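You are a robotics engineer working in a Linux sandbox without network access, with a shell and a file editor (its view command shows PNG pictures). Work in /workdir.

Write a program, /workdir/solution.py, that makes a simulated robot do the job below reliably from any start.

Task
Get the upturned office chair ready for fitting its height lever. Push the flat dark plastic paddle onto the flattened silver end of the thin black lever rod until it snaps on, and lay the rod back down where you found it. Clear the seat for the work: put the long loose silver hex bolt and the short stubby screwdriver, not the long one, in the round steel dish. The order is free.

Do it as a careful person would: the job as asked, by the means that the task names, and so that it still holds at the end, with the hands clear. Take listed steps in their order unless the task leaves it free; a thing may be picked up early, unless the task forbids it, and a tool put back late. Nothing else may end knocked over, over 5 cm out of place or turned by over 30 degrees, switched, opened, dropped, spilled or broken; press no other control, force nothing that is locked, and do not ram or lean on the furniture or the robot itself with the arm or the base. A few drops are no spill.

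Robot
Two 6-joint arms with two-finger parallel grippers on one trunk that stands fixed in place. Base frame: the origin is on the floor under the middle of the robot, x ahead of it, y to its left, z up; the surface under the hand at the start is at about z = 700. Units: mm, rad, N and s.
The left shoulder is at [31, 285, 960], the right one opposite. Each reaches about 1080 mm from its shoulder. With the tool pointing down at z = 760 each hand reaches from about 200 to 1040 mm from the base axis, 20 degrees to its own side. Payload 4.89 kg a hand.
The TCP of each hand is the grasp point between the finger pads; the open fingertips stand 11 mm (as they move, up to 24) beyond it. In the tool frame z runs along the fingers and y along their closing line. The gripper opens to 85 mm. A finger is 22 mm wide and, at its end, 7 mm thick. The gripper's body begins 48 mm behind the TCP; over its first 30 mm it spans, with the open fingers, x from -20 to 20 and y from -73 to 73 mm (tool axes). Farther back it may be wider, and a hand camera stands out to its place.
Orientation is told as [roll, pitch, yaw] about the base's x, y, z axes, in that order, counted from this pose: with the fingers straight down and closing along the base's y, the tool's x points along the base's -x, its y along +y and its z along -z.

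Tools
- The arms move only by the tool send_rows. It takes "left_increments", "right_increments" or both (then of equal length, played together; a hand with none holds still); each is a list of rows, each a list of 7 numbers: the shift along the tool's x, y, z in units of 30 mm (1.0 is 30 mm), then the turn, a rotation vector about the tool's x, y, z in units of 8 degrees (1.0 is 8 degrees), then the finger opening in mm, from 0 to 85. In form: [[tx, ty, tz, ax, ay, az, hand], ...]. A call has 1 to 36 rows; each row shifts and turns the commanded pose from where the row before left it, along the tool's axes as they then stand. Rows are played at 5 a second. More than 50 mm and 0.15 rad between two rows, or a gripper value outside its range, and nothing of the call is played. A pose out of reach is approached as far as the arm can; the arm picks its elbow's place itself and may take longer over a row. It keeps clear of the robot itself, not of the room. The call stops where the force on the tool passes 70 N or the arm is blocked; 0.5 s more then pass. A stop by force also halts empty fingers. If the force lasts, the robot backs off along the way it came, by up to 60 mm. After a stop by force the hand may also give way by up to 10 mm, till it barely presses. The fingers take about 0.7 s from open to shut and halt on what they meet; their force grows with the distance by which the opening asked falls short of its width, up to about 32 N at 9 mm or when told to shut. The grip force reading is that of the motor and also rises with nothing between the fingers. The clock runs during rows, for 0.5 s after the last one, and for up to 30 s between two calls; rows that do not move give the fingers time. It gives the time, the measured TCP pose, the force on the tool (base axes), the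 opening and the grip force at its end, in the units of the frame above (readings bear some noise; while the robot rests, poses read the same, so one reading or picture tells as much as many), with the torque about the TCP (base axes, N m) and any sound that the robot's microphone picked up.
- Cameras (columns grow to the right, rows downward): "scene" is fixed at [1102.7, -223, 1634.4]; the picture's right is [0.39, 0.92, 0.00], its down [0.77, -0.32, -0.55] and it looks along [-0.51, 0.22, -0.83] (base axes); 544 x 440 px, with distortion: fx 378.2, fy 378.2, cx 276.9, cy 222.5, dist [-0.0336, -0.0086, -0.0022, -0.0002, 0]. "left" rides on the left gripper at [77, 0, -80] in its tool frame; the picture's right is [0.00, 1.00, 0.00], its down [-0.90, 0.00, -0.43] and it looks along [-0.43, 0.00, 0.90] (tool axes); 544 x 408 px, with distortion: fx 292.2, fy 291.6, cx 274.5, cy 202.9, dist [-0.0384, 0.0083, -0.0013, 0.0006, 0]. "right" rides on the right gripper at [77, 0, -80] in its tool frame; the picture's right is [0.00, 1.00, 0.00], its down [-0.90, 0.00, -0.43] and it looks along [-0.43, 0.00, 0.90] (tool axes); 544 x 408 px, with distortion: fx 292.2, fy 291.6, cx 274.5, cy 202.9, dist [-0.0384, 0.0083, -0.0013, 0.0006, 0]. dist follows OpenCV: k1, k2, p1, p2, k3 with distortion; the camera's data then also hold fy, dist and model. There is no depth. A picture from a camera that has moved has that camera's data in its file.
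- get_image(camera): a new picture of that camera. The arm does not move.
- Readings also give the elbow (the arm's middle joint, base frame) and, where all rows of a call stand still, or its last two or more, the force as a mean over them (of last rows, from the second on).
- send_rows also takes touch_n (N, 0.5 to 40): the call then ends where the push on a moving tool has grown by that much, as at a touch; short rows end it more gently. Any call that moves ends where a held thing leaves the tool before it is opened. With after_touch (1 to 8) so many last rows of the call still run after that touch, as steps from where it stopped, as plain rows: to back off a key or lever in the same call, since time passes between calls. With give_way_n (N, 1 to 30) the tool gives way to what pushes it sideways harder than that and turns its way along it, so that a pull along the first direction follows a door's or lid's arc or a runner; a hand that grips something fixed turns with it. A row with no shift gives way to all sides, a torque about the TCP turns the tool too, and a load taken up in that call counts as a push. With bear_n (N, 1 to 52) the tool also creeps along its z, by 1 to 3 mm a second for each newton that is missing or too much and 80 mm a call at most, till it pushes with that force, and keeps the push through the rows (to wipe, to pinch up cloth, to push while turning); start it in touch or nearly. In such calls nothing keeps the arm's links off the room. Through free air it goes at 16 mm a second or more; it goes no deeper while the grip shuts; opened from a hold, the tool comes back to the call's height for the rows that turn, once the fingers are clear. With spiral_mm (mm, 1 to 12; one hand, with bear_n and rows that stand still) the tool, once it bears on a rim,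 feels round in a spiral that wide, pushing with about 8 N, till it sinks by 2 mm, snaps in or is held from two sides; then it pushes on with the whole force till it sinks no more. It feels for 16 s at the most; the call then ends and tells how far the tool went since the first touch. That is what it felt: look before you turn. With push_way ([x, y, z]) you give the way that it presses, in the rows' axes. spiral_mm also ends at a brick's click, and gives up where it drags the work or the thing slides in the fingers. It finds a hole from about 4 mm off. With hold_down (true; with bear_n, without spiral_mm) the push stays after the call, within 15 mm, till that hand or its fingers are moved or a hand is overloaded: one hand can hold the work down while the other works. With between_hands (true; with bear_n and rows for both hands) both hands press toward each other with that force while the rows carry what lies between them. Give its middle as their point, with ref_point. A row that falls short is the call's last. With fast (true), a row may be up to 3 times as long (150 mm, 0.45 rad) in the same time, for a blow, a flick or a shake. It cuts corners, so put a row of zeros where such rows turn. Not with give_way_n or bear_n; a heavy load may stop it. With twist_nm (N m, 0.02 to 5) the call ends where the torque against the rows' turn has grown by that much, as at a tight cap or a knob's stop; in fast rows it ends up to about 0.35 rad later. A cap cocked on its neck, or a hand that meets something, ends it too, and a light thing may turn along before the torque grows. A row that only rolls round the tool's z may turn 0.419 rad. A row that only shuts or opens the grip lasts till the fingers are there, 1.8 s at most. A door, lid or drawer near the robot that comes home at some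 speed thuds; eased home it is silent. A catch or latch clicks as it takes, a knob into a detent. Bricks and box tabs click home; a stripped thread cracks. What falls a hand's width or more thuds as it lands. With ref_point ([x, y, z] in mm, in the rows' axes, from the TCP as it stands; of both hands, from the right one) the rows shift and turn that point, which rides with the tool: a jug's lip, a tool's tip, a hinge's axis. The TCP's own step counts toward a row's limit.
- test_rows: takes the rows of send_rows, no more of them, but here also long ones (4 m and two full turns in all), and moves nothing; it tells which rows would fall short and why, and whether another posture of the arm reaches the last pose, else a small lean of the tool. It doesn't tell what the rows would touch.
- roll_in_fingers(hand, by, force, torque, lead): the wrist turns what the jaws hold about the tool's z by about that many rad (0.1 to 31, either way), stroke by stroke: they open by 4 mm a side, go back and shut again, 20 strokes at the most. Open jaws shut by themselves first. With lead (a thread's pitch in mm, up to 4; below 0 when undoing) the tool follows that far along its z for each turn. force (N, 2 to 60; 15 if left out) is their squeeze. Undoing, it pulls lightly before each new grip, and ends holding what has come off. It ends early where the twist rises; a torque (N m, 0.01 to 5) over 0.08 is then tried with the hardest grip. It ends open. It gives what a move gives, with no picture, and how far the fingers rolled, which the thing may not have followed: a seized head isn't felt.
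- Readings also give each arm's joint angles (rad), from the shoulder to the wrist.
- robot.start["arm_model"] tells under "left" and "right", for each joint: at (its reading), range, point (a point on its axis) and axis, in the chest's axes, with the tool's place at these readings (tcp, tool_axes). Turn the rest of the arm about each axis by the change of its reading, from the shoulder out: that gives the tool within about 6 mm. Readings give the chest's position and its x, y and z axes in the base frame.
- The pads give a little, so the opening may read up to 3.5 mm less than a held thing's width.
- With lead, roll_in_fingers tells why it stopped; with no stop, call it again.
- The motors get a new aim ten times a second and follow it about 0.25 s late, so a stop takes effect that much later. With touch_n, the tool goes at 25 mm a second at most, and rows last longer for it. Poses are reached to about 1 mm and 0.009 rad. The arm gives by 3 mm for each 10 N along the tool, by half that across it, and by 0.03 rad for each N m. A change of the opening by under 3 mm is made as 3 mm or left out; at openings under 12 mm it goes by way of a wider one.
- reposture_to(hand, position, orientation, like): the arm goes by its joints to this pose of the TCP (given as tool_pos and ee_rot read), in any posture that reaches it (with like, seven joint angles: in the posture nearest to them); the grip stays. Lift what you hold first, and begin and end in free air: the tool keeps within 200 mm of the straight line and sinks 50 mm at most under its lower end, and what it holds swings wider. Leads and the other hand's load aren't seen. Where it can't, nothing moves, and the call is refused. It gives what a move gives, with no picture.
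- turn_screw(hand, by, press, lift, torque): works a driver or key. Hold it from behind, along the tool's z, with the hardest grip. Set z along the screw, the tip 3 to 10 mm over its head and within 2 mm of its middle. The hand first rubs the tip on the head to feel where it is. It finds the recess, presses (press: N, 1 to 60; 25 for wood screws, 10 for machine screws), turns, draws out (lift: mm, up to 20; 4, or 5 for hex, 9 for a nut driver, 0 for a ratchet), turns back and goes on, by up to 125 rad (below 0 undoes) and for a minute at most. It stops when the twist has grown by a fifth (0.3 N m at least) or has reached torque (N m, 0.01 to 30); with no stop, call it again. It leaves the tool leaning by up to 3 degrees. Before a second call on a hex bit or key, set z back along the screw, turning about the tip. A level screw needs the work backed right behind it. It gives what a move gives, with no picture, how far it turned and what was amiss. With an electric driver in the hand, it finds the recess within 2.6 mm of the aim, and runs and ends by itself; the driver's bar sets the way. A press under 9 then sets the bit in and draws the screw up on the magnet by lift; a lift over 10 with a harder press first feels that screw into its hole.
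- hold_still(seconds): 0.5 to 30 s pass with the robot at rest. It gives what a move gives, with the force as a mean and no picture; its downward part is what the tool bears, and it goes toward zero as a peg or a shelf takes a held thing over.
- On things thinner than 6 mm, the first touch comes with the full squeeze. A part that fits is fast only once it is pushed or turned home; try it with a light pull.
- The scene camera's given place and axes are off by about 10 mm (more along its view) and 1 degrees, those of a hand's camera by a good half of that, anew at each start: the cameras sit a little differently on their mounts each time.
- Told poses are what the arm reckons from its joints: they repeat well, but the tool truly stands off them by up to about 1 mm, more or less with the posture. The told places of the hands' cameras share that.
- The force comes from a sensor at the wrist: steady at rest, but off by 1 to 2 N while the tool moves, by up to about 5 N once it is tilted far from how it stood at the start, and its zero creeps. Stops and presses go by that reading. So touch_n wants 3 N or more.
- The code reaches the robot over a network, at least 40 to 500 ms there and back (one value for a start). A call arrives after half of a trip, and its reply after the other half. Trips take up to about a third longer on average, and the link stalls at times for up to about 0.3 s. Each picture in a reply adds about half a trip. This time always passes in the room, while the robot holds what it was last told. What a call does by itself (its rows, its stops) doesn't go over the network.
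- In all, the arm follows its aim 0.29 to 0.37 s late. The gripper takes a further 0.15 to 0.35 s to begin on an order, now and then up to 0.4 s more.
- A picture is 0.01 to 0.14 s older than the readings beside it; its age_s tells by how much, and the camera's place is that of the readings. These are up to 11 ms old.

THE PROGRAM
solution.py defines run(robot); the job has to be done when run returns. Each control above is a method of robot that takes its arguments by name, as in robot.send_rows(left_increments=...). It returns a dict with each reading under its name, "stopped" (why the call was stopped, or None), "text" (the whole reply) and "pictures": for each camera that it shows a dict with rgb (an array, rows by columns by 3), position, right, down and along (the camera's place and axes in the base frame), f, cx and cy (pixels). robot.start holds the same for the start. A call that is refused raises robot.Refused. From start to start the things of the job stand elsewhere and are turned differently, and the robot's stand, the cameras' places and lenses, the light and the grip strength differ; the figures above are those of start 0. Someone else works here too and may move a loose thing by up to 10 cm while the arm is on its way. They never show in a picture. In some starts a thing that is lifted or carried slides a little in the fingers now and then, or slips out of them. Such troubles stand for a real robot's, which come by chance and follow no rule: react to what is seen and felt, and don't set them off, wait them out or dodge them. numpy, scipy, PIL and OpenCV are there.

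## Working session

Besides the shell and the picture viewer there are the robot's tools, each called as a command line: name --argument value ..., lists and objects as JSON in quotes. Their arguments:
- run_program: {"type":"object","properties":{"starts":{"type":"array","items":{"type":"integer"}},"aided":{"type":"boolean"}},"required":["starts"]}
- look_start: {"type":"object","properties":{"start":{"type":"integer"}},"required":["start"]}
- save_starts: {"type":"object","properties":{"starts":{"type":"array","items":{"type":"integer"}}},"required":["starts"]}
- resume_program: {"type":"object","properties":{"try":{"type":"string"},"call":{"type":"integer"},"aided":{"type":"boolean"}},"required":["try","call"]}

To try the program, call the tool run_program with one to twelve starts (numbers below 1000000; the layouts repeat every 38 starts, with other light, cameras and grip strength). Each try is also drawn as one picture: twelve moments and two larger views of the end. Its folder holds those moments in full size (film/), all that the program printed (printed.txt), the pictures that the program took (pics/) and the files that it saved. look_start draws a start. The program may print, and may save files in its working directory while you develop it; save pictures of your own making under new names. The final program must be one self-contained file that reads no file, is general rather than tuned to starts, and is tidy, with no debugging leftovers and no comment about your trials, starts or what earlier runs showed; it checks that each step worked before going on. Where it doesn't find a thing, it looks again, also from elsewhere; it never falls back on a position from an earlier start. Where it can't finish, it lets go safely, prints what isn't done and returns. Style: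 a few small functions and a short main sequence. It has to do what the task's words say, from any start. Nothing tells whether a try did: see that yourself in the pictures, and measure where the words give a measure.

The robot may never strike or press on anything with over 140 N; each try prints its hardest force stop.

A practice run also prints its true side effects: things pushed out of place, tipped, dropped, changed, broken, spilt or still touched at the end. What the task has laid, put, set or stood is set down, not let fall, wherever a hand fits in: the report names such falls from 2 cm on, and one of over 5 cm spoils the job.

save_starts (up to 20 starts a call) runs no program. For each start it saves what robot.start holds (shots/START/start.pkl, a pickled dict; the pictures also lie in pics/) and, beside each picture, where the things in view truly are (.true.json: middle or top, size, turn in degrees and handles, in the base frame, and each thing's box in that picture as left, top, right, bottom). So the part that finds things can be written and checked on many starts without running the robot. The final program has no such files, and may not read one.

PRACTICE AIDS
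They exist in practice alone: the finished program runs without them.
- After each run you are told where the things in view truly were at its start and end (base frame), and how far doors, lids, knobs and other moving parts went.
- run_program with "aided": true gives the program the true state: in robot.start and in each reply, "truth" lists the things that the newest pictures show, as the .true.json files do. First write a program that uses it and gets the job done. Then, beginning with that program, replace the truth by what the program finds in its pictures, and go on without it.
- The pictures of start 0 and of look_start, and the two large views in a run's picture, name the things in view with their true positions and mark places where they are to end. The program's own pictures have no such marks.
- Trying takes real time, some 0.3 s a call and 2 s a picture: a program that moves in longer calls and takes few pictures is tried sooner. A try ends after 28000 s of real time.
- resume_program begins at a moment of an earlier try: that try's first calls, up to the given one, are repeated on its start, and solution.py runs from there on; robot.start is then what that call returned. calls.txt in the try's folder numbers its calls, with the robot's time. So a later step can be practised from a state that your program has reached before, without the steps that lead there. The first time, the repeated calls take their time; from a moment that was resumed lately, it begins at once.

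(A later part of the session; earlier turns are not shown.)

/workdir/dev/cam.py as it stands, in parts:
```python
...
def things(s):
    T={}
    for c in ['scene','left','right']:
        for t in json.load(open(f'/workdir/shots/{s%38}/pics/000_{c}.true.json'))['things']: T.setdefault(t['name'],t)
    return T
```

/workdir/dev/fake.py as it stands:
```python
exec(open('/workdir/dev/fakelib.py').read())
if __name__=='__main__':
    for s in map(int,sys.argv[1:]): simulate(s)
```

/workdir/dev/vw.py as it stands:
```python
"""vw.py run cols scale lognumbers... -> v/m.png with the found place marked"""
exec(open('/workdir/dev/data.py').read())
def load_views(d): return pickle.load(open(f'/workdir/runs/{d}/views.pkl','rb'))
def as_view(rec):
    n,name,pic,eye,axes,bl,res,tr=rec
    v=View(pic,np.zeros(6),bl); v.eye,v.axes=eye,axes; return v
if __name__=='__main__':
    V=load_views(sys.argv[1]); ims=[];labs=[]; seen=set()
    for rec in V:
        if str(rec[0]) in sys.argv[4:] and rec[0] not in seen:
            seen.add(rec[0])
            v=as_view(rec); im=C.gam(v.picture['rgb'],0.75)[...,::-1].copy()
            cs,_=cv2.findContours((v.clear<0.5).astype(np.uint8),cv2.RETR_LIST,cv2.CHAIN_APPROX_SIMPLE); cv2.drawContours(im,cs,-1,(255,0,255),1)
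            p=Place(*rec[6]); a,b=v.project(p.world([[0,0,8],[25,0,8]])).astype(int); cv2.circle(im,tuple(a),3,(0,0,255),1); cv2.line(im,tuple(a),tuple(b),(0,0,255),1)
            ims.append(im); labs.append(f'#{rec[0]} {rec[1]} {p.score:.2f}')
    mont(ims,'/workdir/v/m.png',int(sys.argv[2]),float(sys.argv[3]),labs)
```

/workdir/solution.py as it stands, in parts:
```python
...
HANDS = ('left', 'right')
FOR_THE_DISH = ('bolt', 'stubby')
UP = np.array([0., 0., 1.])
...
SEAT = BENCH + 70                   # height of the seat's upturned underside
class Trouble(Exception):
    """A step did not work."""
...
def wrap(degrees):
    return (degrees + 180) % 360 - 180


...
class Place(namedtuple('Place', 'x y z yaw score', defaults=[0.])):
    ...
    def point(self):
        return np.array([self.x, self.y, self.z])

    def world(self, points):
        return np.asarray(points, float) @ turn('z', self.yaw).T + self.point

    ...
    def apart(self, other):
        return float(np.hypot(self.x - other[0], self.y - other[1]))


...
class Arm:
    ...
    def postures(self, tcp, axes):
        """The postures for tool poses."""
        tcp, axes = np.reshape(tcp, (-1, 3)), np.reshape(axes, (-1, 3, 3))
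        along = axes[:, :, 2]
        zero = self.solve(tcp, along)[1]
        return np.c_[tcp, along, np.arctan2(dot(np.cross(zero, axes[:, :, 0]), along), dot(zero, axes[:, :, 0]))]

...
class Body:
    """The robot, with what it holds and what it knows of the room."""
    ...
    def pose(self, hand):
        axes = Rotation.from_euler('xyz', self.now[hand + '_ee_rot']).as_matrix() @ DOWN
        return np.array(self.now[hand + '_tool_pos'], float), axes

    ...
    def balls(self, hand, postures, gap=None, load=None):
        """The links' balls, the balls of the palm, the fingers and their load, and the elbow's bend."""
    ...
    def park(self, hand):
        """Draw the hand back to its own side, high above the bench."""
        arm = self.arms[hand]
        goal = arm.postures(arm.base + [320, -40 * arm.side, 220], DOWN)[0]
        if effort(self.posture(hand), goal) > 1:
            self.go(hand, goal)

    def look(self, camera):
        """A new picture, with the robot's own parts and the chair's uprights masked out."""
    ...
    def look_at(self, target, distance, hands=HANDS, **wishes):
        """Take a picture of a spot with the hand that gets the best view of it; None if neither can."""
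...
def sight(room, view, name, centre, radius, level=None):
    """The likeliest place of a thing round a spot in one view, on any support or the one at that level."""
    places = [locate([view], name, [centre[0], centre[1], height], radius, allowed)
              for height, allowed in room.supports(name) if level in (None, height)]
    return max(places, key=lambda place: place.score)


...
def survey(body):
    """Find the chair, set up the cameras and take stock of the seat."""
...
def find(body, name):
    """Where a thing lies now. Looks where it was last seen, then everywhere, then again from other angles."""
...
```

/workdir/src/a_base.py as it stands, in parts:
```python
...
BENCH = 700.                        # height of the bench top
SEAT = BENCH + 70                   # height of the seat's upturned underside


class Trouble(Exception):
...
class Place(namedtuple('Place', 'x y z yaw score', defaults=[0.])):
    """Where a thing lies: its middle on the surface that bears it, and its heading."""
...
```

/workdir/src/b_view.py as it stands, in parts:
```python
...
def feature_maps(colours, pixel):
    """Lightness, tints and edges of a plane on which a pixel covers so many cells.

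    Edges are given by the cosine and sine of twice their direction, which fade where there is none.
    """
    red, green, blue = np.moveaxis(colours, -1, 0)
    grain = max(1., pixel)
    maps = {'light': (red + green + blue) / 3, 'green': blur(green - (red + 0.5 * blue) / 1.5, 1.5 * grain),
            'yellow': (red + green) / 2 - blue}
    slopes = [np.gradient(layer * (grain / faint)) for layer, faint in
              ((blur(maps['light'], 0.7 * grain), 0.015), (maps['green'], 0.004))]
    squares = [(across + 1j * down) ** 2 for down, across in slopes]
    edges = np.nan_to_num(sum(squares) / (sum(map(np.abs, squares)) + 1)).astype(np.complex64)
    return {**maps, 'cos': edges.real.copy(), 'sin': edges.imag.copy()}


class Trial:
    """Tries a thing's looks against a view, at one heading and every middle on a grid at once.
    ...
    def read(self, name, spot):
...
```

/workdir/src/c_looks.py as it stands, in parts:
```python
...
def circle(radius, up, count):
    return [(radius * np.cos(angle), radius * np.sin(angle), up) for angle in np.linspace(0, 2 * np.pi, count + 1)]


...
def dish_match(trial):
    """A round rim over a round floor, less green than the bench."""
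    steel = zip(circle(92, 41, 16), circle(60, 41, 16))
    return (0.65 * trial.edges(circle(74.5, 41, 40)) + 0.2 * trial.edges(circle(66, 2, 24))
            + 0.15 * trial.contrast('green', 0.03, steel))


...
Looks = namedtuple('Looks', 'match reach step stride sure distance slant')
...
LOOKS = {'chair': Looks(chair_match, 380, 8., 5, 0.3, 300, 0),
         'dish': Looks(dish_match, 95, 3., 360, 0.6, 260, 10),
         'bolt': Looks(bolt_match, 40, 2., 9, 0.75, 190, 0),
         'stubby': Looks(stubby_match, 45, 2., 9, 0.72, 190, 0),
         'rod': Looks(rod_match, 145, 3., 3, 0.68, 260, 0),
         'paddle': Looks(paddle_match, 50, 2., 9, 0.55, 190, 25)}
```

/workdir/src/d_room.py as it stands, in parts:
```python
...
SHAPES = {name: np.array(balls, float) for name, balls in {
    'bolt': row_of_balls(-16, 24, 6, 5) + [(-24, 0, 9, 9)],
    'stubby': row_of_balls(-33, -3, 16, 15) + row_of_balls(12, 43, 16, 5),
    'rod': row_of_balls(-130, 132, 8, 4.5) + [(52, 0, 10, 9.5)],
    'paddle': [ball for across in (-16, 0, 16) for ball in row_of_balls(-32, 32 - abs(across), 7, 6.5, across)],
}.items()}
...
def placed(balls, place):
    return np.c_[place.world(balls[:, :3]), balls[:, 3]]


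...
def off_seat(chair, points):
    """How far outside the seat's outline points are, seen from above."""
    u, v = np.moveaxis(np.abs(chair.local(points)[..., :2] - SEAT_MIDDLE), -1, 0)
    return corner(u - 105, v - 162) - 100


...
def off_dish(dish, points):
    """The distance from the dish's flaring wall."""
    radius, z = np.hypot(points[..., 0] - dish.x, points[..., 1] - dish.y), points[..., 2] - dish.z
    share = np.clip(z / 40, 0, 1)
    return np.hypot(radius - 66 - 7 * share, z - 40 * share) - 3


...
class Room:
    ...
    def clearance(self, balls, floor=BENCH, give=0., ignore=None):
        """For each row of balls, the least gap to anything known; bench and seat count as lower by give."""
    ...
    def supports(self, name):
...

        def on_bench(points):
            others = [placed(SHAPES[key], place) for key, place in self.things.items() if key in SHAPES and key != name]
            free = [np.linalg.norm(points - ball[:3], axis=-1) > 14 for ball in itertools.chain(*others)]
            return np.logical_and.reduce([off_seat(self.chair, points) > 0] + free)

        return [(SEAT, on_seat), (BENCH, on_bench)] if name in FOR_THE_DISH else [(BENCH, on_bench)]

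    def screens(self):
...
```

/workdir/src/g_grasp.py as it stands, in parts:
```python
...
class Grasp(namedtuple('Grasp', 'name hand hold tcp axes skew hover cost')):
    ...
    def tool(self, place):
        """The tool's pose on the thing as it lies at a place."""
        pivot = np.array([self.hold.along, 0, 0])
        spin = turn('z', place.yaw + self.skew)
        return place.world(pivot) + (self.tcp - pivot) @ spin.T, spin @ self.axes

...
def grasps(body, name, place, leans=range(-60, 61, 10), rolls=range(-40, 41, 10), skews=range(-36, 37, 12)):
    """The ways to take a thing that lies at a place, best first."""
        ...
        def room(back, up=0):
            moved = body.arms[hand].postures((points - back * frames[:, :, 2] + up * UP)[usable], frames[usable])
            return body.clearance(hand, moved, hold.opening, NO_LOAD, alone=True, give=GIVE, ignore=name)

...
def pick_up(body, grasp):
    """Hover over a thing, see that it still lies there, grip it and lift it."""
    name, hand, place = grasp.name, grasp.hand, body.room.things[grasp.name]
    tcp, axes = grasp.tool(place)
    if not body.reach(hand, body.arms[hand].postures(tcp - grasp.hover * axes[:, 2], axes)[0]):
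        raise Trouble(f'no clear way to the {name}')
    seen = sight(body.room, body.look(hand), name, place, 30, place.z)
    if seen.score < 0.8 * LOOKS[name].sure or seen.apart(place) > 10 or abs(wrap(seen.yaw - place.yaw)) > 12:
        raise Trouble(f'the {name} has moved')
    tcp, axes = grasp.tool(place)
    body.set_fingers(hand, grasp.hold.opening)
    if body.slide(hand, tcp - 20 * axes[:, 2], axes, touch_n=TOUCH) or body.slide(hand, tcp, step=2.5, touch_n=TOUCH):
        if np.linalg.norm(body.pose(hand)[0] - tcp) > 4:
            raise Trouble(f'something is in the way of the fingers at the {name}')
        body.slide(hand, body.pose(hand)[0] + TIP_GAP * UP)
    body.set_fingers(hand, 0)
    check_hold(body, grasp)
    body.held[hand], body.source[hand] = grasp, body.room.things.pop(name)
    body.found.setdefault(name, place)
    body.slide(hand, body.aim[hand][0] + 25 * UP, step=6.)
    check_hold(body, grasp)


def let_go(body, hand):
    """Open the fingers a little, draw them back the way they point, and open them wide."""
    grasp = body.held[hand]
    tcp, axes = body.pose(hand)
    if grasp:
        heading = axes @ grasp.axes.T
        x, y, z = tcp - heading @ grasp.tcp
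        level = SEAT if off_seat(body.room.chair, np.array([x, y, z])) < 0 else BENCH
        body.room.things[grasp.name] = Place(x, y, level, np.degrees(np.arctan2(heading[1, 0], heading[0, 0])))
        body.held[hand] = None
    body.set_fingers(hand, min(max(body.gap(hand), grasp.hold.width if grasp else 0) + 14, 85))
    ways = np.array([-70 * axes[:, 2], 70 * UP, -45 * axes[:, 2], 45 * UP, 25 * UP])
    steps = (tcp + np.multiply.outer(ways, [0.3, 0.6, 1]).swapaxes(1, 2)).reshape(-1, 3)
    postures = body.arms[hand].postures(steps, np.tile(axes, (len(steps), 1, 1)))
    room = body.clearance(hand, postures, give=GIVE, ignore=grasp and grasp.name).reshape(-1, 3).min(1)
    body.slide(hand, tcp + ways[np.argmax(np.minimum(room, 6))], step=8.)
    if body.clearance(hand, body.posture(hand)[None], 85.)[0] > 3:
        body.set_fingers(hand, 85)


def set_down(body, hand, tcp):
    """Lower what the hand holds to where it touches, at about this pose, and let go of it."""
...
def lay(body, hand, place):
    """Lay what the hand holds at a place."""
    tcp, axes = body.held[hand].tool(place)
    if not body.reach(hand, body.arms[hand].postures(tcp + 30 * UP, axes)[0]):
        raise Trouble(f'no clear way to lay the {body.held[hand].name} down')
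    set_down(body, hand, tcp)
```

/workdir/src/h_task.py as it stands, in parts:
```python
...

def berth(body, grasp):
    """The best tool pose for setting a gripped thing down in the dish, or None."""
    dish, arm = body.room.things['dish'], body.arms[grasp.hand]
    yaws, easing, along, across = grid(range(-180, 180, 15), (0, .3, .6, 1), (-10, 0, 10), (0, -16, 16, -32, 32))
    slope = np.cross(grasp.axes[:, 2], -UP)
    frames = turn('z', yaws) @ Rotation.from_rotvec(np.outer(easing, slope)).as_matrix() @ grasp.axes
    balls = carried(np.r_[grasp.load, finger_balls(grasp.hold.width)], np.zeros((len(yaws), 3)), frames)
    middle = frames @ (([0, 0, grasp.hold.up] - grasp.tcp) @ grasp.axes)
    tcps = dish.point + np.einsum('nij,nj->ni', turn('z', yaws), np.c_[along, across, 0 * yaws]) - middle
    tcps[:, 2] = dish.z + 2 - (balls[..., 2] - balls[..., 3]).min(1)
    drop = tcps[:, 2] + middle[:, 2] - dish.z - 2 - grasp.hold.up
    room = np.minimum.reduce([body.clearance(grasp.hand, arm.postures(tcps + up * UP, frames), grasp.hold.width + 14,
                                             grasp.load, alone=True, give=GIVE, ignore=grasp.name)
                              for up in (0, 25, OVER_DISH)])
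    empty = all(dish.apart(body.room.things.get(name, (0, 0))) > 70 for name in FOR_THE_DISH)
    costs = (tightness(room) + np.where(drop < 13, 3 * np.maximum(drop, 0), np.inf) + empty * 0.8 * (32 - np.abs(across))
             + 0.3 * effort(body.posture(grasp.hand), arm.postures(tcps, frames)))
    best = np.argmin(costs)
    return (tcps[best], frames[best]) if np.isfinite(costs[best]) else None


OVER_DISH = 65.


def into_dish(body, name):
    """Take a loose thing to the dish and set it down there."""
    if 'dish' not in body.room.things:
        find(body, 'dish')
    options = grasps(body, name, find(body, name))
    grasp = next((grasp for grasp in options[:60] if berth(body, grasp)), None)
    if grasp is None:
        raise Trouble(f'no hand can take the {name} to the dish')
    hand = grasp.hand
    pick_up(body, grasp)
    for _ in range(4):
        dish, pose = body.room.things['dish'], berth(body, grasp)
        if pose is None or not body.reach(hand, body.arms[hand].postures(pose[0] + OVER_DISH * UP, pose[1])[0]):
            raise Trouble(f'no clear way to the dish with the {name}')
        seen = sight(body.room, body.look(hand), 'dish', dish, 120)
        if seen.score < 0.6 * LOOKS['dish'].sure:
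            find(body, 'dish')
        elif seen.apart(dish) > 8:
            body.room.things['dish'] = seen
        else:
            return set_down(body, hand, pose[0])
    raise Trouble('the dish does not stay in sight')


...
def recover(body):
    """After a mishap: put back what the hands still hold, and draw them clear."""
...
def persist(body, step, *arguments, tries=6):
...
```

View /workdir/v/m.png

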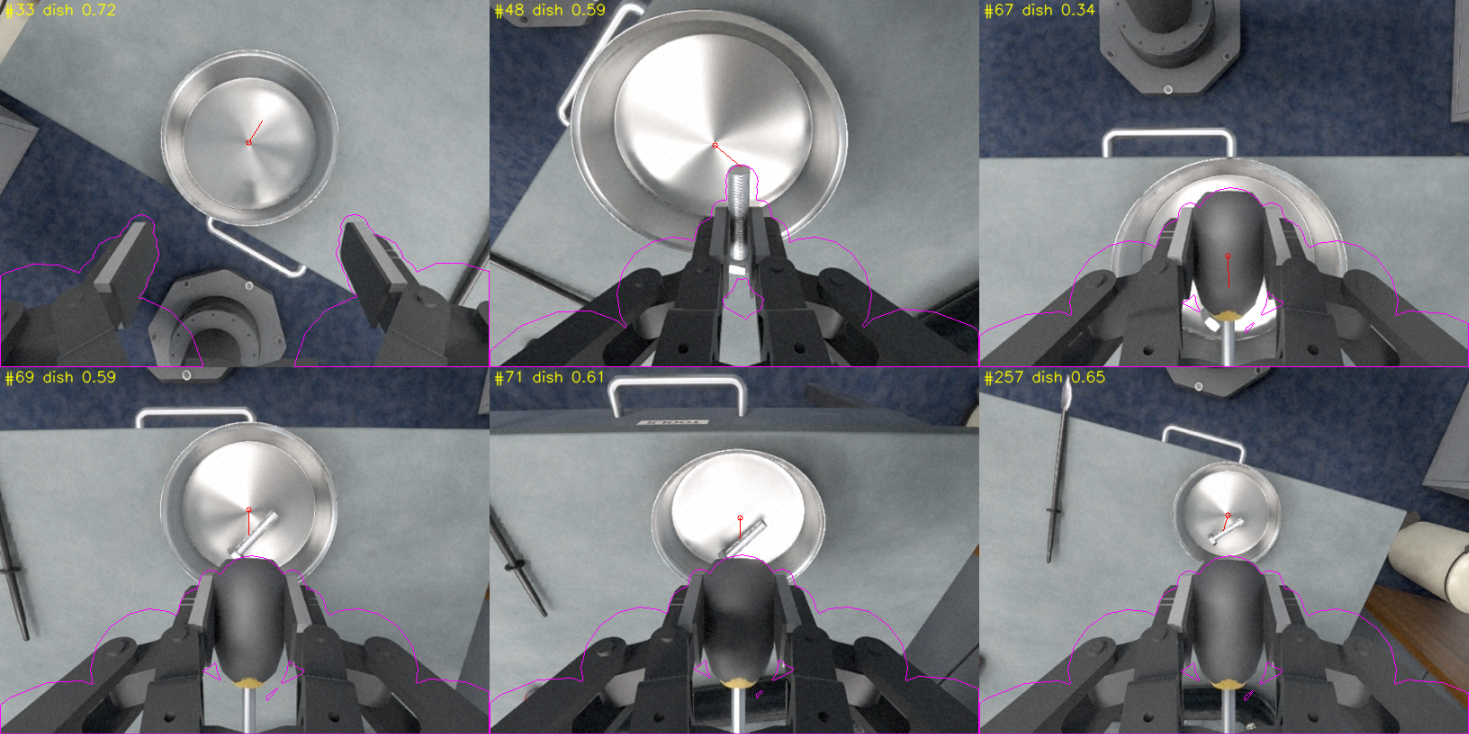

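```bash
cd /workdir && python3 - <<'EOF'
import re
def sub(f,a,b,c=1):
    s=open(f).read(); assert a in s,(f,a); open(f,'w').write(s.replace(a,b,c))
sub('src/a_base.py',"SEAT = BENCH + 70                   # height of the seat's upturned underside\n","SEAT = BENCH + 70                   # height of the seat's upturned underside\nDISH_FLOOR = BENCH + 14\n")
sub('src/b_view.py',"""    squares = [(across + 1j * down) ** 2 for down, across in slopes]
    edges = np.nan_to_num(sum(squares) / (sum(map(np.abs, squares)) + 1)).astype(np.complex64)
""","""    squares = [np.nan_to_num(across + 1j * down) ** 2 for down, across in slopes]
    edges = (sum(squares) / (sum(map(np.abs, squares)) + 1)).astype(np.complex64)
""")
EOF
cat > /tmp/dishfit.py <<'EOF'
exec(open('/workdir/dev/vw.py').read().split("if __name__")[0])
V=load_views('013_start4')+load_views('013_start3')
recs=[r for r in V if r[1]=='dish' and r[0] in (31,33,48,69,71,257) and r[6][4]>0.5]
def prof(rec):
    v=as_view(rec); c=np.array([*rec[7]['centre'][:2],700.]); p=Place(*rec[6])
    t=Trial(v,np.array([p.x,p.y,700.]),2,95,0.5); 
    out={}
    for h in (2,6,10,14,18):
        out[h]=max((float(t.edges(circle(r,h,48))[4,4]),r) for r in np.arange(56,70,.5))
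    for h in (36,39,42,45):
        out[h]=max((float(t.edges(circle(r,h,48))[4,4]),r) for r in np.arange(69,80,.5))
    print(rec[0],{h:(round(a,2),float(b)) for h,(a,b) in out.items()})
for r in recs: prof(r)
EOF
python3 /tmp/dishfit.py
```

```text
31 {2: (0.65, 65.5), 6: (0.68, 65.0), 10: (0.67, 64.5), 14: (0.67, 63.5), 18: (0.62, 64.0), 36: (0.88, 75.0), 39: (0.9, 74.5), 42: (0.88, 74.0), 45: (0.86, 73.5)}
33 {2: (0.71, 65.5), 6: (0.69, 65.0), 10: (0.79, 62.5), 14: (0.87, 62.0), 18: (0.81, 61.5), 36: (0.87, 72.5), 39: (0.9, 76.5), 42: (0.91, 75.5), 45: (0.78, 74.5)}
48 {2: (0.57, 66.0), 6: (0.67, 66.0), 10: (0.65, 66.5), 14: (0.53, 66.0), 18: (0.35, 66.0), 36: (0.72, 78.5), 39: (0.61, 77.0), 42: (0.6, 73.5), 45: (0.51, 70.0)}
69 {2: (0.49, 65.5), 6: (0.56, 63.5), 10: (0.57, 63.0), 14: (0.65, 62.5), 18: (0.67, 61.5), 36: (0.66, 71.5), 39: (0.67, 71.0), 42: (0.67, 70.5), 45: (0.64, 69.5)}
71 {2: (0.62, 66.0), 6: (0.63, 67.0), 10: (0.6, 65.5), 14: (0.57, 65.0), 18: (0.46, 65.0), 36: (0.64, 75.0), 39: (0.65, 74.5), 42: (0.61, 74.0), 45: (0.51, 72.5)}
257 {2: (0.63, 65.5), 6: (0.65, 64.0), 10: (0.67, 63.5), 14: (0.68, 62.5), 18: (0.63, 62.0), 36: (0.73, 74.5), 39: (0.74, 74.5), 42: (0.71, 73.5), 45: (0.71, 72.0)}
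```

```bash
cd /workdir && python3 - <<'EOF'
def sub(f,a,b,c=1):
    s=open(f).read(); assert a in s,(f,a); open(f,'w').write(s.replace(a,b,c))
sub('src/c_looks.py',"trial.edges(circle(66, 2, 24))","trial.edges(circle(63.5, 12, 24))")
sub('src/c_looks.py',"'dish': Looks(dish_match, 95, 3., 360, 0.6, 260, 10)","'dish': Looks(dish_match, 95, 3., 360, 0.5, 280, 10)")
sub('src/d_room.py',"""    share = np.clip(z / 40, 0, 1)
    return np.hypot(radius - 66 - 7 * share, z - 40 * share) - 3
""","""    share = np.clip((z - 14) / 26, 0, 1)
    return np.hypot(radius - 65 - 8 * share, z - 14 - 26 * share) - 3
""")
sub('src/d_room.py',"""        def on_bench(points):
            others = [placed(SHAPES[key], place) for key, place in self.things.items() if key in SHAPES and key != name]
            free = [np.linalg.norm(points - ball[:3], axis=-1) > 14 for ball in itertools.chain(*others)]
            return np.logical_and.reduce([off_seat(self.chair, points) > 0] + free)

        return [(SEAT, on_seat), (BENCH, on_bench)] if name in FOR_THE_DISH else [(BENCH, on_bench)]
""","""        def in_dish(points):
            return self.from_dish(points) < 55

        def on_bench(points):
            others = [placed(SHAPES[key], place) for key, place in self.things.items() if key in SHAPES and key != name]
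            free = [np.linalg.norm(points - ball[:3], axis=-1) > 14 for ball in itertools.chain(*others)]
            beside_dish = (self.from_dish(points) > 70) | (name == 'dish')
            return np.logical_and.reduce([off_seat(self.chair, points) > 0, beside_dish] + free)

        return [(BENCH, on_bench)] + [(SEAT, on_seat), (DISH_FLOOR, in_dish)] * (name in FOR_THE_DISH)

    def from_dish(self, points):
        \"\"\"How far points are from the dish's middle, seen from above.\"\"\"
        return np.linalg.norm(points[..., :2] - self.things.get('dish', (np.inf, np.inf))[:2], axis=-1)

    def level_under(self, point):
        \"\"\"The height of the surface under a point.\"\"\"
        return SEAT if off_seat(self.chair, point) < 0 else DISH_FLOOR if self.from_dish(point) < 70 else BENCH
""")
sub('src/g_grasp.py',"""        x, y, z = tcp - heading @ grasp.tcp
        level = SEAT if off_seat(body.room.chair, np.array([x, y, z])) < 0 else BENCH
        body.room.things[grasp.name] = Place(x, y, level, np.degrees(np.arctan2(heading[1, 0], heading[0, 0])))
""","""        middle, yaw = tcp - heading @ grasp.tcp, np.degrees(np.arctan2(heading[1, 0], heading[0, 0]))
        body.room.things[grasp.name] = Place(*middle[:2], body.room.level_under(middle), yaw)
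""")
sub('src/g_grasp.py',"abs(wrap(seen.yaw - place.yaw)) > 12:","abs(wrap(2 * (seen.yaw - place.yaw))) > 24:")
sub('src/h_task.py',"""def berth(body, grasp):""","""OVER_DISH = 65.


def berth(body, grasp):""")
sub('src/h_task.py',"""OVER_DISH = 65.


def into_dish""","""def into_dish""")
sub('src/h_task.py',"""    tcps[:, 2] = dish.z + 2 - (balls[..., 2] - balls[..., 3]).min(1)
    drop = tcps[:, 2] + middle[:, 2] - dish.z - 2 - grasp.hold.up
""","""    tcps[:, 2] = DISH_FLOOR - (balls[..., 2] - balls[..., 3]).min(1)
    drop = tcps[:, 2] + middle[:, 2] - DISH_FLOOR - grasp.hold.up
""")
sub('src/h_task.py',"""        seen = sight(body.room, body.look(hand), 'dish', dish, 120)
        if seen.score < 0.6 * LOOKS['dish'].sure:
            find(body, 'dish')
        elif seen.apart(dish) > 8:
            body.room.things['dish'] = seen
        else:
            return set_down(body, hand, pose[0])
    raise Trouble('the dish does not stay in sight')
""","""        seen = sight(body.room, body.look(hand), 'dish', dish, 120)
        if confirmed or (seen.score > 0.4 * LOOKS['dish'].sure and seen.apart(dish) < 10):
            return set_down(body, hand, pose[0])
        confirmed = find(body, 'dish').apart(dish) < 8
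    raise Trouble('the dish does not keep still')
""")
sub('src/h_task.py',"""    hand = grasp.hand
    pick_up(body, grasp)
""","""    hand, confirmed = grasp.hand, False
    pick_up(body, grasp)
""")
EOF
cat > dev/collect2.py <<'EOF'


def _collect(robot):
    body = Body(robot); survey(body)
    for n in ('dish', 'rod', 'paddle'): find(body, n)
    rng = np.random.default_rng(int(robot.start['left_tool_pos'][0] * 10))
    def shots(name, specs):
        p = body.room.things[name]
        for d, sl in specs:
            v = body.look_at(p.point + np.r_[rng.uniform(-1, 1, 2) * (20 if d < 300 else 120), 0], d, slant=sl, bearing=rng.uniform(-90, 90))
            if v: sight(body.room, v, name, p, 60, p.z)
    for name in FOR_THE_DISH:
        try:
            place = find(body, name)
            g = grasps(body, name, place)[0]; pick_up(body, g)
            rod = body.room.things['rod']
            for _ in range(300):
                p = Place(*rod.world([rng.uniform(0, 200), rng.uniform(-120, 330), 0]), rng.uniform(-180, 180))
                tcp, axes = g.tool(p); a = body.arms[g.hand]
                if body.room.clearance(placed(SHAPES[name], p)[None], give=30)[0] > 28 and min(body.clearance(g.hand, a.postures(tcp + u * UP, axes), alone=True, give=30)[0] for u in (0, 30)) > 12: break
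            lay(body, g.hand, p)
            shots(name, ((190, 0), (190, 20), (400, 15)))
            keep = dict(LOOKS); LOOKS[name] = LOOKS[name]._replace(sure=0.35)
            into_dish(body, name)
            LOOKS.update(keep)
            shots(name, ((190, 0), (190, 20), (280, 35)))
        except Trouble as e:
            print(e); recover(body)
    if 'bolt' in body.room.things: shots('bolt', ((190, 0), (190, 20)))
    if persist(body, make_lever):
        LOOKS['lever'] = LOOKS['rod']
        shots('lever', ((300, 0), (260, 20), (400, 15)))
    for hand in HANDS: body.park(hand)
run = _collect
EOF
cat > dev/build.sh <<'EOF'
#!/bin/bash
cd /workdir; if [ "$1" = dbg ]; then cat src/*.py $2 dev/debug.py > solution.py; else cat src/*.py > solution.py; fi; python3 -m py_compile solution.py; rm -rf __pycache__; wc -l solution.py
EOF
dev/build.sh dbg dev/collect2.py; timeout 500 python3 dev/fake.py 4 5 0 2>&1 | cut -c1-330
```

```text
1306 solution.py
4 bolt:l tilt30 roll0 sk0 hd0 hv90 c21 | stubby:l tilt30 roll0 sk0 hd0 hv90 c16 | site[30.  0. 30. 45.] | rod:l tilt0 roll0 sk0 hd0 hv90 c3 | paddle:r tilt0 roll0 sk0 hd0 hv90 c3 57c 550r 5s
5 bolt:l tilt30 roll0 sk0 hd0 hv90 c38 | stubby:l tilt44 roll-20 sk36 hd0 hv90 c89 | site[30.  0. 30.  0.] | rod:l tilt30 roll0 sk0 hd0 hv90 c18 | paddle:r tilt0 roll0 sk0 hd0 hv90 c3 55c 462r 4s
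0 bolt:l tilt60 roll0 sk24 hd0 hv90 c61 | stubby:r tilt40 roll0 sk0 hd0 hv90 c17 | site[ 30. -60.  30.  20.] | rod:l tilt0 roll0 sk0 hd0 hv90 c3 | paddle:r tilt0 roll0 sk0 hd0 hv90 c1 56c 512r 5s
```

run_program --starts '[43,53,38,56,54,47,64,67]' --aided true

```text
start 43: the program crashed; ended at 554 s after 228 calls; force stops 0; side effects: height lever was pushed out of place; lever paddle is still touched; height lever is still touched; picture: runs/014_start43/film.png
truly, at the start (base frame, mm): height lever rod middle [486.0, -24.0, 708.0], turned -90.0 degrees; hex bolt middle [937.0, 251.0, 779.0], turned -28.0 degrees; steel parts dish middle [547.0, 376.0, 721.0], turned -56.0 degrees; stubby screwdriver middle [1046.0, 31.0, 786.0], turned -102.0 degrees; castor middle [793.0, 290.0, 1229.0], turned -90.0 degrees; third castor wheel middle [793.0, 287.0, 1245.0], turned to -0.0 degrees (shut 0.0, open 360.0); lever paddle middle [541.0, -200.0, 707.0], turned -90.0 degrees; sponge middle [695.0, -310.0, 716.0]
truly, at the end (base frame, mm): height lever rod middle [656.0, -26.0, 727.0], turned -90.0 degrees; hex bolt middle [466.0, 317.0, 720.0], turned 117.0 degrees; steel parts dish middle [507.0, 323.0, 721.0], turned -48.0 degrees; stubby screwdriver middle [1021.0, 144.0, 795.0], turned 6.0 degrees; lever paddle middle [548.0, -205.0, 707.0], turned -88.0 degrees; sponge middle [695.0, -310.0, 716.0]; parts drawer middle [567.0, -370.0, 591.0], slid to 0.0 (shut 0.0, open 330.0); tool drawer middle [567.0, 164.0, 591.0], slid to 0.0 (shut 0.0, open 330.0); cross-head screwdriver middle [953.0, -194.0, 711.0], turned -22.0 degrees
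truly, parts that move: third castor wheel turns from 0 (shut) to 360 (open) degrees: -0 at the start, -0 to -0 on the way, -0 at the end; tool drawer slides from 0 (shut) to 330 (open) mm: 0 at the start, 0 to 0 on the way, 0 at the end; worn castor wheel turns from 0 (shut) to 360 (open) degrees: -0 at the start, -0 to -0 on the way, -0 at the end; parts drawer slides from 0 (shut) to 330 (open) mm: 0 at the start, 0 to 0 on the way, 0 at the end; tilt tension knob turns from 0 (shut) to 2160 (open) degrees: 720 at the start, 720 to 720 on the way, 720 at the end; gas lift socket turns from 0 (shut) to 12 (open) degrees: -0 at the start, -0 to -0 on the way, -0 at the end; gas lift column slides from 0 (shut) to 100 (open) mm: 69.2 at the start, 69.2 to 69.4 on the way, 69.4 at the end; keeper tab washer turns from 0 (shut) to 180 (open) degrees: -0 at the start, -0 to -0 on the way, -0 at the end
Traceback (most recent call last):
  File "solution.py", line 1196, in persist
    step(body, *arguments)
    ~~~~^^^^^^^^^^^^^^^^^^
  File "solution.py", line 1175, in make_lever
    fit_paddle(body)
    ~~~~~~~~~~^^^^^^
  File "solution.py", line 1167, in fit_paddle
    raise Trouble('the paddle did not snap on')
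<run_path>.Trouble: the paddle did not snap on

During handling of the above exception, another exception occurred:

Traceback (most recent call last):
  File "solution.py", line 1303, in run
    try: _run(Spy())
         ~~~~^^^^^^^
  File "solution.py", line 1241, in _collect
    if persist(body, make_lever):
       ~~~~~~~^^^^^^^^^^^^^^^^^^
  File "solution.py", line 1200, in persist
    recover(body)
    ~~~~~~~^^^^^^
  File "solution.py", line 1276, in g
    r = f(*a, **k)
  File "solution.py", line 1188, in recover
    lay(body, hand, body.source[hand])
    ~~~^^^^^^^^^^^^^^^^^^^^^^^^^^^^^^^
  File "solution.py", line 1021, in lay
    set_down(body, hand, tcp)
    ~~~~~~~~^^^^^^^^^^^^^^^^^
  File "solution.py", line 1276, in g
    r = f(*a, **k)
  File "solution.py", line 1008, in set_down
    check_hold(body, grasp)
    ~~~~~~~~~~^^^^^^^^^^^^^
  File "solution.py", line 958, in check_hold
    raise Trouble(f'the {grasp.name} is not between the fingers')
<run_path>.Trouble: the paddle is not between the fingers

start 53: the program ran to its end; ended at 371 s after 154 calls; force stops 0; side effects: none; picture: runs/014_start53/film.png
truly, at the start (base frame, mm): height lever rod middle [536.0, -124.0, 708.0], turned -90.0 degrees; hex bolt middle [1021.0, 113.0, 779.0], turned -112.0 degrees; steel parts dish middle [643.0, 246.0, 721.0], turned -97.0 degrees; stubby screwdriver middle [993.0, 0.0, 786.0], turned -110.0 degrees; castor middle [842.0, 190.0, 1229.0], turned -90.0 degrees; third castor wheel middle [842.0, 187.0, 1245.0], turned to -0.0 degrees (shut 0.0, open 360.0); lever paddle middle [591.0, -300.0, 707.0], turned -90.0 degrees; sponge middle [745.0, -410.0, 716.0]; near left plate screw middle [1007.0, 196.0, 767.0], turned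 -75.0 degrees
truly, at the end (base frame, mm): height lever rod middle [540.0, -125.0, 708.0], turned -90.0 degrees; hex bolt middle [1005.0, 104.0, 779.0], turned -153.0 degrees; steel parts dish middle [643.0, 246.0, 721.0], turned -97.0 degrees; stubby screwdriver middle [644.0, 244.0, 730.0], turned -180.0 degrees
truly, parts that move: third castor wheel turns from 0 (shut) to 360 (open) degrees: -0 at the start, -0 to -0 on the way, -0 at the end; tool drawer slides from 0 (shut) to 330 (open) mm: 0 at the start, 0 to 0 on the way, 0 at the end; worn castor wheel turns from 0 (shut) to 360 (open) degrees: -0 at the start, -0 to -0 on the way, -0 at the end; tilt tension knob turns from 0 (shut) to 2160 (open) degrees: 720 at the start, 720 to 720 on the way, 720 at the end; gas lift socket turns from 0 (shut) to 12 (open) degrees: -0 at the start, -0 to -0 on the way, -0 at the end; gas lift column slides from 0 (shut) to 100 (open) mm: 69.2 at the start, 69.2 to 69.4 on the way, 69.4 at the end; lever keeper screw turns from 0 (shut) to 1080 (open) degrees: 0 at the start, 0 to 0 on the way, 0 at the end; keeper tab washer turns from 0 (shut) to 180 (open) degrees: -0 at the start, -0 to -0 on the way, -0 at the end

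start 38: the program ran to its end; ended at 416 s after 189 calls; force stops 0; side effects: none; picture: runs/014_start38/film.png
truly, at the start (base frame, mm): height lever rod middle [386.0, -124.0, 708.0], turned -90.0 degrees; hex bolt middle [845.0, 163.0, 779.0], turned 5.0 degrees; steel parts dish middle [470.0, 249.0, 721.0], turned 42.0 degrees; stubby screwdriver middle [976.0, -78.0, 786.0], turned -105.0 degrees; castor middle [693.0, 190.0, 1229.0], turned -90.0 degrees; third castor wheel middle [693.0, 187.0, 1245.0], turned to -0.0 degrees (shut 0.0, open 360.0); worn castor middle [791.0, -124.0, 1229.0], turned -90.0 degrees; worn castor wheel middle [791.0, -127.0, 1245.0], turned to -0.0 degrees (shut 0.0, open 360.0); tilt tension knob middle [935.0, 197.0, 864.0], turned to 720.0 degrees (shut 0.0, open 2160.0); near left plate screw middle [857.0, 196.0, 767.0], turned -75.0 degrees; gas lift column middle [958.0, 115.0, 1090.0], slid to 69.2 (shut 0.0, open 100.0); gas lift socket middle [950.0, 143.0, 849.0], turned to -0.0 degrees (shut 0.0, open 12.0); five-star base middle [958.0, 115.0, 1168.0], turned to -0.0 degrees (shut 0.0, open 360.0); sponge middle [595.0, -410.0, 716.0]; lever keeper screw middle [916.0, 86.0, 792.0], turned to 0.0 degrees (shut 0.0, open 1080.0); keeper tab washer middle [919.0, 89.0, 789.0], turned to -0.0 degrees (shut 0.0, open 180.0)
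truly, at the end (base frame, mm): height lever rod middle [387.0, -125.0, 708.0], turned -90.0 degrees; hex bolt middle [466.0, 227.0, 723.0], turned -151.0 degrees; steel parts dish middle [470.0, 249.0, 721.0], turned 42.0 degrees; stubby screwdriver middle [476.0, 264.0, 730.0], turned -15.0 degrees; castor middle [693.0, 190.0, 1229.0], turned -90.0 degrees; third castor wheel middle [693.0, 187.0, 1245.0], turned to -0.0 degrees (shut 0.0, open 360.0)
truly, parts that move: third castor wheel turns from 0 (shut) to 360 (open) degrees: -0 at the start, -0 to -0 on the way, -0 at the end; worn castor wheel turns from 0 (shut) to 360 (open) degrees: -0 at the start, -0 to -0 on the way, 0 at the end; tilt tension knob turns from 0 (shut) to 2160 (open) degrees: 720 at the start, 720 to 720 on the way, 720 at the end; gas lift column slides from 0 (shut) to 100 (open) mm: 69.2 at the start, 69.2 to 69.4 on the way, 69.4 at the end; gas lift socket turns from 0 (shut) to 12 (open) degrees: -0 at the start, -0 to -0 on the way, -0 at the end; five-star base turns from 0 (shut) to 360 (open) degrees: -0 at the start, -0 to -0 on the way, -0 at the end; lever keeper screw turns from 0 (shut) to 1080 (open) degrees: 0 at the start, 0 to 0 on the way, 0 at the end; keeper tab washer turns from 0 (shut) to 180 (open) degrees: -0 at the start, -0 to -0 on the way, -0 at the end

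start 56: the program ran to its end; ended at 507 s after 231 calls; force stops 0; side effects: none; picture: runs/014_start56/film.png
truly, at the start (base frame, mm): height lever rod middle [586.0, -74.0, 708.0], turned -90.0 degrees; hex bolt middle [1028.0, 145.0, 779.0], turned 70.0 degrees; steel parts dish middle [573.0, 289.0, 721.0], turned 93.0 degrees; stubby screwdriver middle [1034.0, -3.0, 786.0], turned -77.0 degrees; lever paddle middle [641.0, -250.0, 707.0], turned -90.0 degrees; sponge middle [795.0, -360.0, 716.0]; castor middle [893.0, 240.0, 1229.0], turned -90.0 degrees; parts drawer middle [667.0, -420.0, 591.0], slid to 0.0 (shut 0.0, open 330.0); third castor wheel middle [893.0, 237.0, 1245.0], turned to -0.0 degrees (shut 0.0, open 360.0)
truly, at the end (base frame, mm): height lever rod middle [587.0, -76.0, 708.0], turned -90.0 degrees; hex bolt middle [579.0, 150.0, 707.0], turned 178.0 degrees; steel parts dish middle [600.0, 242.0, 721.0], turned 92.0 degrees; stubby screwdriver middle [601.0, 241.0, 730.0], turned 0.0 degrees
truly, parts that move: parts drawer slides from 0 (shut) to 330 (open) mm: 0 at the start, 0 to 0 on the way, 0 at the end; third castor wheel turns from 0 (shut) to 360 (open) degrees: -0 at the start, -0 to -0 on the way, 0 at the end; tool drawer slides from 0 (shut) to 330 (open) mm: 0 at the start, 0 to 0 on the way, 0 at the end; worn castor wheel turns from 0 (shut) to 360 (open) degrees: 0 at the start, 0 to 0 on the way, 0 at the end; tilt tension knob turns from 0 (shut) to 2160 (open) degrees: 720 at the start, 720 to 720 on the way, 720 at the end; gas lift socket turns from 0 (shut) to 12 (open) degrees: -0 at the start, -0 to -0 on the way, -0 at the end; lever keeper screw turns from 0 (shut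) to 1080 (open) degrees: 0 at the start, 0 to 0 on the way, 0 at the end; keeper tab washer turns from 0 (shut) to 180 (open) degrees: -0 at the start, -0 to -0 on the way, -0 at the end

start 54: the program ran to its end; ended at 344 s after 153 calls; force stops 0; side effects: none; picture: runs/014_start54/film.png
truly, at the start (base frame, mm): height lever rod middle [536.0, -24.0, 708.0], turned -90.0 degrees; hex bolt middle [883.0, 354.0, 779.0], turned -173.0 degrees; steel parts dish middle [542.0, 93.0, 721.0], turned 101.0 degrees; stubby screwdriver middle [954.0, 154.0, 786.0], turned -164.0 degrees; sponge middle [745.0, -310.0, 716.0]; lever paddle middle [591.0, -200.0, 707.0], turned -90.0 degrees; castor middle [843.0, 290.0, 1229.0], turned -90.0 degrees; third castor wheel middle [843.0, 287.0, 1245.0], turned to -0.0 degrees (shut 0.0, open 360.0); cross-head screwdriver middle [1003.0, -194.0, 711.0], turned -22.0 degrees; spray bottle middle [780.0, -660.0, 835.0], turned 10.0 degrees; spare castor middle [874.0, -584.0, 724.0], turned -60.0 degrees; spare castor wheel middle [862.0, -595.0, 724.0], turned to -0.0 degrees (shut 0.0, open 360.0); worn castor middle [941.0, -24.0, 1229.0], turned -90.0 degrees; worn castor wheel middle [941.0, -27.0, 1245.0], turned to -0.0 degrees (shut 0.0, open 360.0); tool drawer middle [617.0, 164.0, 591.0], slid to 0.0 (shut 0.0, open 330.0)
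truly, at the end (base frame, mm): height lever rod middle [537.0, -24.0, 708.0], turned -90.0 degrees; steel parts dish middle [542.0, 93.0, 721.0], turned 101.0 degrees; stubby screwdriver middle [544.0, 95.0, 730.0], turned -90.0 degrees
truly, parts that move: third castor wheel turns from 0 (shut) to 360 (open) degrees: -0 at the start, -0 to -0 on the way, -0 at the end; spare castor wheel turns from 0 (shut) to 360 (open) degrees: -0 at the start, -0 to -0 on the way, -0 at the end; worn castor wheel turns from 0 (shut) to 360 (open) degrees: -0 at the start, -0 to -0 on the way, -0 at the end; tool drawer slides from 0 (shut) to 330 (open) mm: 0 at the start, 0 to 0 on the way, 0 at the end; tilt tension knob turns from 0 (shut) to 2160 (open) degrees: 720 at the start, 720 to 720 on the way, 720 at the end; gas lift socket turns from 0 (shut) to 12 (open) degrees: -0 at the start, -0 to -0 on the way, -0 at the end; lever keeper screw turns from 0 (shut) to 1080 (open) degrees: 0 at the start, 0 to 0 on the way, 0 at the end; keeper tab washer turns from 0 (shut) to 180 (open) degrees: -0 at the start, -0 to -0 on the way, -0 at the end

start 47: the program ran to its end; ended at 272 s after 117 calls; force stops 0; side effects: bolt was dropped, not set down; hex bolt was let fall 7 cm into its place; picture: runs/014_start47/film.png
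truly, at the start (base frame, mm): height lever rod middle [397.0, -7.0, 708.0], turned -135.0 degrees; hex bolt middle [868.0, -54.0, 779.0], turned -148.0 degrees; steel parts dish middle [792.0, 215.0, 721.0], turned -153.0 degrees; stubby screwdriver middle [968.0, -424.0, 786.0], turned -23.0 degrees; worn castor middle [684.0, -293.0, 1229.0], turned -135.0 degrees; worn castor wheel middle [682.0, -296.0, 1245.0], turned to -0.0 degrees (shut 0.0, open 360.0); castor middle [836.0, -1.0, 1229.0], turned -135.0 degrees; cross-head screwdriver middle [608.0, -457.0, 711.0], turned -67.0 degrees; third castor wheel middle [834.0, -4.0, 1245.0], turned to -0.0 degrees (shut 0.0, open 360.0); castor middle [915.0, -528.0, 1229.0], turned -135.0 degrees; first castor wheel middle [913.0, -531.0, 1245.0], turned to -0.0 degrees (shut 0.0, open 360.0); sponge middle [343.0, -357.0, 716.0]; near right plate screw middle [858.0, -288.0, 767.0], turned -119.0 degrees; gas lift column middle [971.0, -242.0, 1090.0], slid to 69.2 (shut 0.0, open 100.0); five-star base middle [971.0, -242.0, 1168.0], turned to -0.0 degrees (shut 0.0, open 360.0)
truly, at the end (base frame, mm): height lever rod middle [399.0, -7.0, 708.0], turned -135.0 degrees; hex bolt middle [690.0, -35.0, 707.0], turned 175.0 degrees; steel parts dish middle [792.0, 215.0, 721.0], turned -153.0 degrees; stubby screwdriver middle [968.0, -424.0, 786.0], turned -23.0 degrees; worn castor wheel middle [682.0, -296.0, 1245.0], turned to 0.0 degrees (shut 0.0, open 360.0); worn castor middle [684.0, -293.0, 1229.0], turned -135.0 degrees; spray bottle trigger middle [90.0, -608.0, 925.0], turned to -0.0 degrees (shut 0.0, open 20.0)
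truly, parts that move: worn castor wheel turns from 0 (shut) to 360 (open) degrees: -0 at the start, -0 to -0 on the way, 0 at the end; third castor wheel turns from 0 (shut) to 360 (open) degrees: -0 at the start, -0 to -0 on the way, -0 at the end; first castor wheel turns from 0 (shut) to 360 (open) degrees: -0 at the start, -0 to -0 on the way, -0 at the end; gas lift column slides from 0 (shut) to 100 (open) mm: 69.2 at the start, 69.2 to 69.4 on the way, 69.4 at the end; five-star base turns from 0 (shut) to 360 (open) degrees: -0 at the start, -0 to -0 on the way, -0 at the end; spray bottle trigger turns from 0 (shut) to 20 (open) degrees: -0 at the start, -0 to -0 on the way, -0 at the end; tool drawer slides from 0 (shut) to 330 (open) mm: 0 at the start, 0 to 0 on the way, 0 at the end; spare castor wheel turns from 0 (shut) to 360 (open) degrees: -0 at the start, -0 to -0 on the way, -0 at the end

start 64: the program ran to its end; ended at 455 s after 159 calls; force stops 0; side effects: none; picture: runs/014_start64/film.png
truly, at the start (base frame, mm): height lever rod middle [468.0, -8.0, 708.0], turned -135.0 degrees; hex bolt middle [1026.0, -40.0, 779.0], turned -102.0 degrees; steel parts dish middle [763.0, 322.0, 721.0], turned 42.0 degrees; stubby screwdriver middle [980.0, -403.0, 786.0], turned -33.0 degrees; worn castor middle [755.0, -293.0, 1229.0], turned -135.0 degrees; worn castor wheel middle [753.0, -296.0, 1245.0], turned to -0.0 degrees (shut 0.0, open 360.0); cross-head screwdriver middle [678.0, -457.0, 711.0], turned -67.0 degrees; near right plate screw middle [929.0, -288.0, 767.0], turned -120.0 degrees; castor middle [907.0, -1.0, 1229.0], turned -135.0 degrees; third castor wheel middle [905.0, -4.0, 1245.0],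 turned to -0.0 degrees (shut 0.0, open 360.0); sponge middle [414.0, -357.0, 716.0]; lever keeper screw middle [991.0, -233.0, 792.0], turned to 0.0 degrees (shut 0.0, open 1080.0); keeper tab washer middle [996.0, -233.0, 789.0], turned to -0.0 degrees (shut 0.0, open 180.0); gas lift column middle [1042.0, -243.0, 1090.0], slid to 69.2 (shut 0.0, open 100.0); lever paddle middle [383.0, -171.0, 707.0], turned -135.0 degrees; gas lift socket middle [1056.0, -217.0, 849.0], turned to -0.0 degrees (shut 0.0, open 12.0)
truly, at the end (base frame, mm): height lever rod middle [469.0, -8.0, 708.0], turned -135.0 degrees; hex bolt middle [759.0, 304.0, 723.0], turned -61.0 degrees; steel parts dish middle [763.0, 322.0, 721.0], turned 42.0 degrees; stubby screwdriver middle [980.0, -403.0, 786.0], turned -33.0 degrees; spray bottle trigger middle [161.0, -608.0, 925.0], turned to -0.0 degrees (shut 0.0, open 20.0); worn castor wheel middle [753.0, -296.0, 1245.0], turned to 0.0 degrees (shut 0.0, open 360.0); worn castor middle [755.0, -293.0, 1229.0], turned -135.0 degrees
truly, parts that move: worn castor wheel turns from 0 (shut) to 360 (open) degrees: -0 at the start, -0 to -0 on the way, 0 at the end; third castor wheel turns from 0 (shut) to 360 (open) degrees: -0 at the start, -0 to -0 on the way, 0 at the end; lever keeper screw turns from 0 (shut) to 1080 (open) degrees: 0 at the start, 0 to 0 on the way, 0 at the end; keeper tab washer turns from 0 (shut) to 180 (open) degrees: -0 at the start, -0 to -0 on the way, -0 at the end; gas lift column slides from 0 (shut) to 100 (open) mm: 69.2 at the start, 69.2 to 69.4 on the way, 69.4 at the end; gas lift socket turns from 0 (shut) to 12 (open) degrees: -0 at the start, -0 to -0 on the way, -0 at the end; five-star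 base turns from 0 (shut) to 360 (open) degrees: -0 at the start, -0 to -0 on the way, -0 at the end; tool drawer slides from 0 (shut) to 330 (open) mm: 0 at the start, 0 to 0 on the way, 0 at the end

start 67: the program ran to its end; ended at 439 s after 182 calls; force stops 0; side effects: hex bolt was let fall 4 cm into its place; picture: runs/014_start67/film.png
truly, at the start (base frame, mm): height lever rod middle [586.0, -24.0, 708.0], turned -90.0 degrees; hex bolt middle [1000.0, 296.0, 779.0], turned 42.0 degrees; steel parts dish middle [685.0, 371.0, 721.0], turned -35.0 degrees; stubby screwdriver middle [1080.0, 155.0, 786.0], turned 5.0 degrees; castor middle [893.0, 290.0, 1229.0], turned -90.0 degrees; third castor wheel middle [893.0, 287.0, 1245.0], turned to -0.0 degrees (shut 0.0, open 360.0); lever paddle middle [641.0, -200.0, 707.0], turned -90.0 degrees
truly, at the end (base frame, mm): height lever rod middle [588.0, -25.0, 708.0], turned -90.0 degrees; hex bolt middle [649.0, 230.0, 707.0], turned -77.0 degrees; steel parts dish middle [685.0, 371.0, 721.0], turned -35.0 degrees; stubby screwdriver middle [688.0, 370.0, 730.0], turned -15.0 degrees
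truly, parts that move: third castor wheel turns from 0 (shut) to 360 (open) degrees: -0 at the start, -0 to -0 on the way, -0 at the end; tool drawer slides from 0 (shut) to 330 (open) mm: 0 at the start, 0 to 0 on the way, 0 at the end; worn castor wheel turns from 0 (shut) to 360 (open) degrees: 0 at the start, 0 to 0 on the way, 0 at the end; tilt tension knob turns from 0 (shut) to 2160 (open) degrees: 720 at the start, 720 to 720 on the way, 720 at the end; gas lift socket turns from 0 (shut) to 12 (open) degrees: -0 at the start, -0 to -0 on the way, -0 at the end; lever keeper screw turns from 0 (shut) to 1080 (open) degrees: 0 at the start, 0 to 0 on the way, 0 at the end; keeper tab washer turns from 0 (shut) to 180 (open) degrees: -0 at the start, -0 to -0 on the way, -0 at the end; gas lift column slides from 0 (shut) to 100 (open) mm: 69.2 at the start, 69.2 to 69.4 on the way, 69.4 at the end
```

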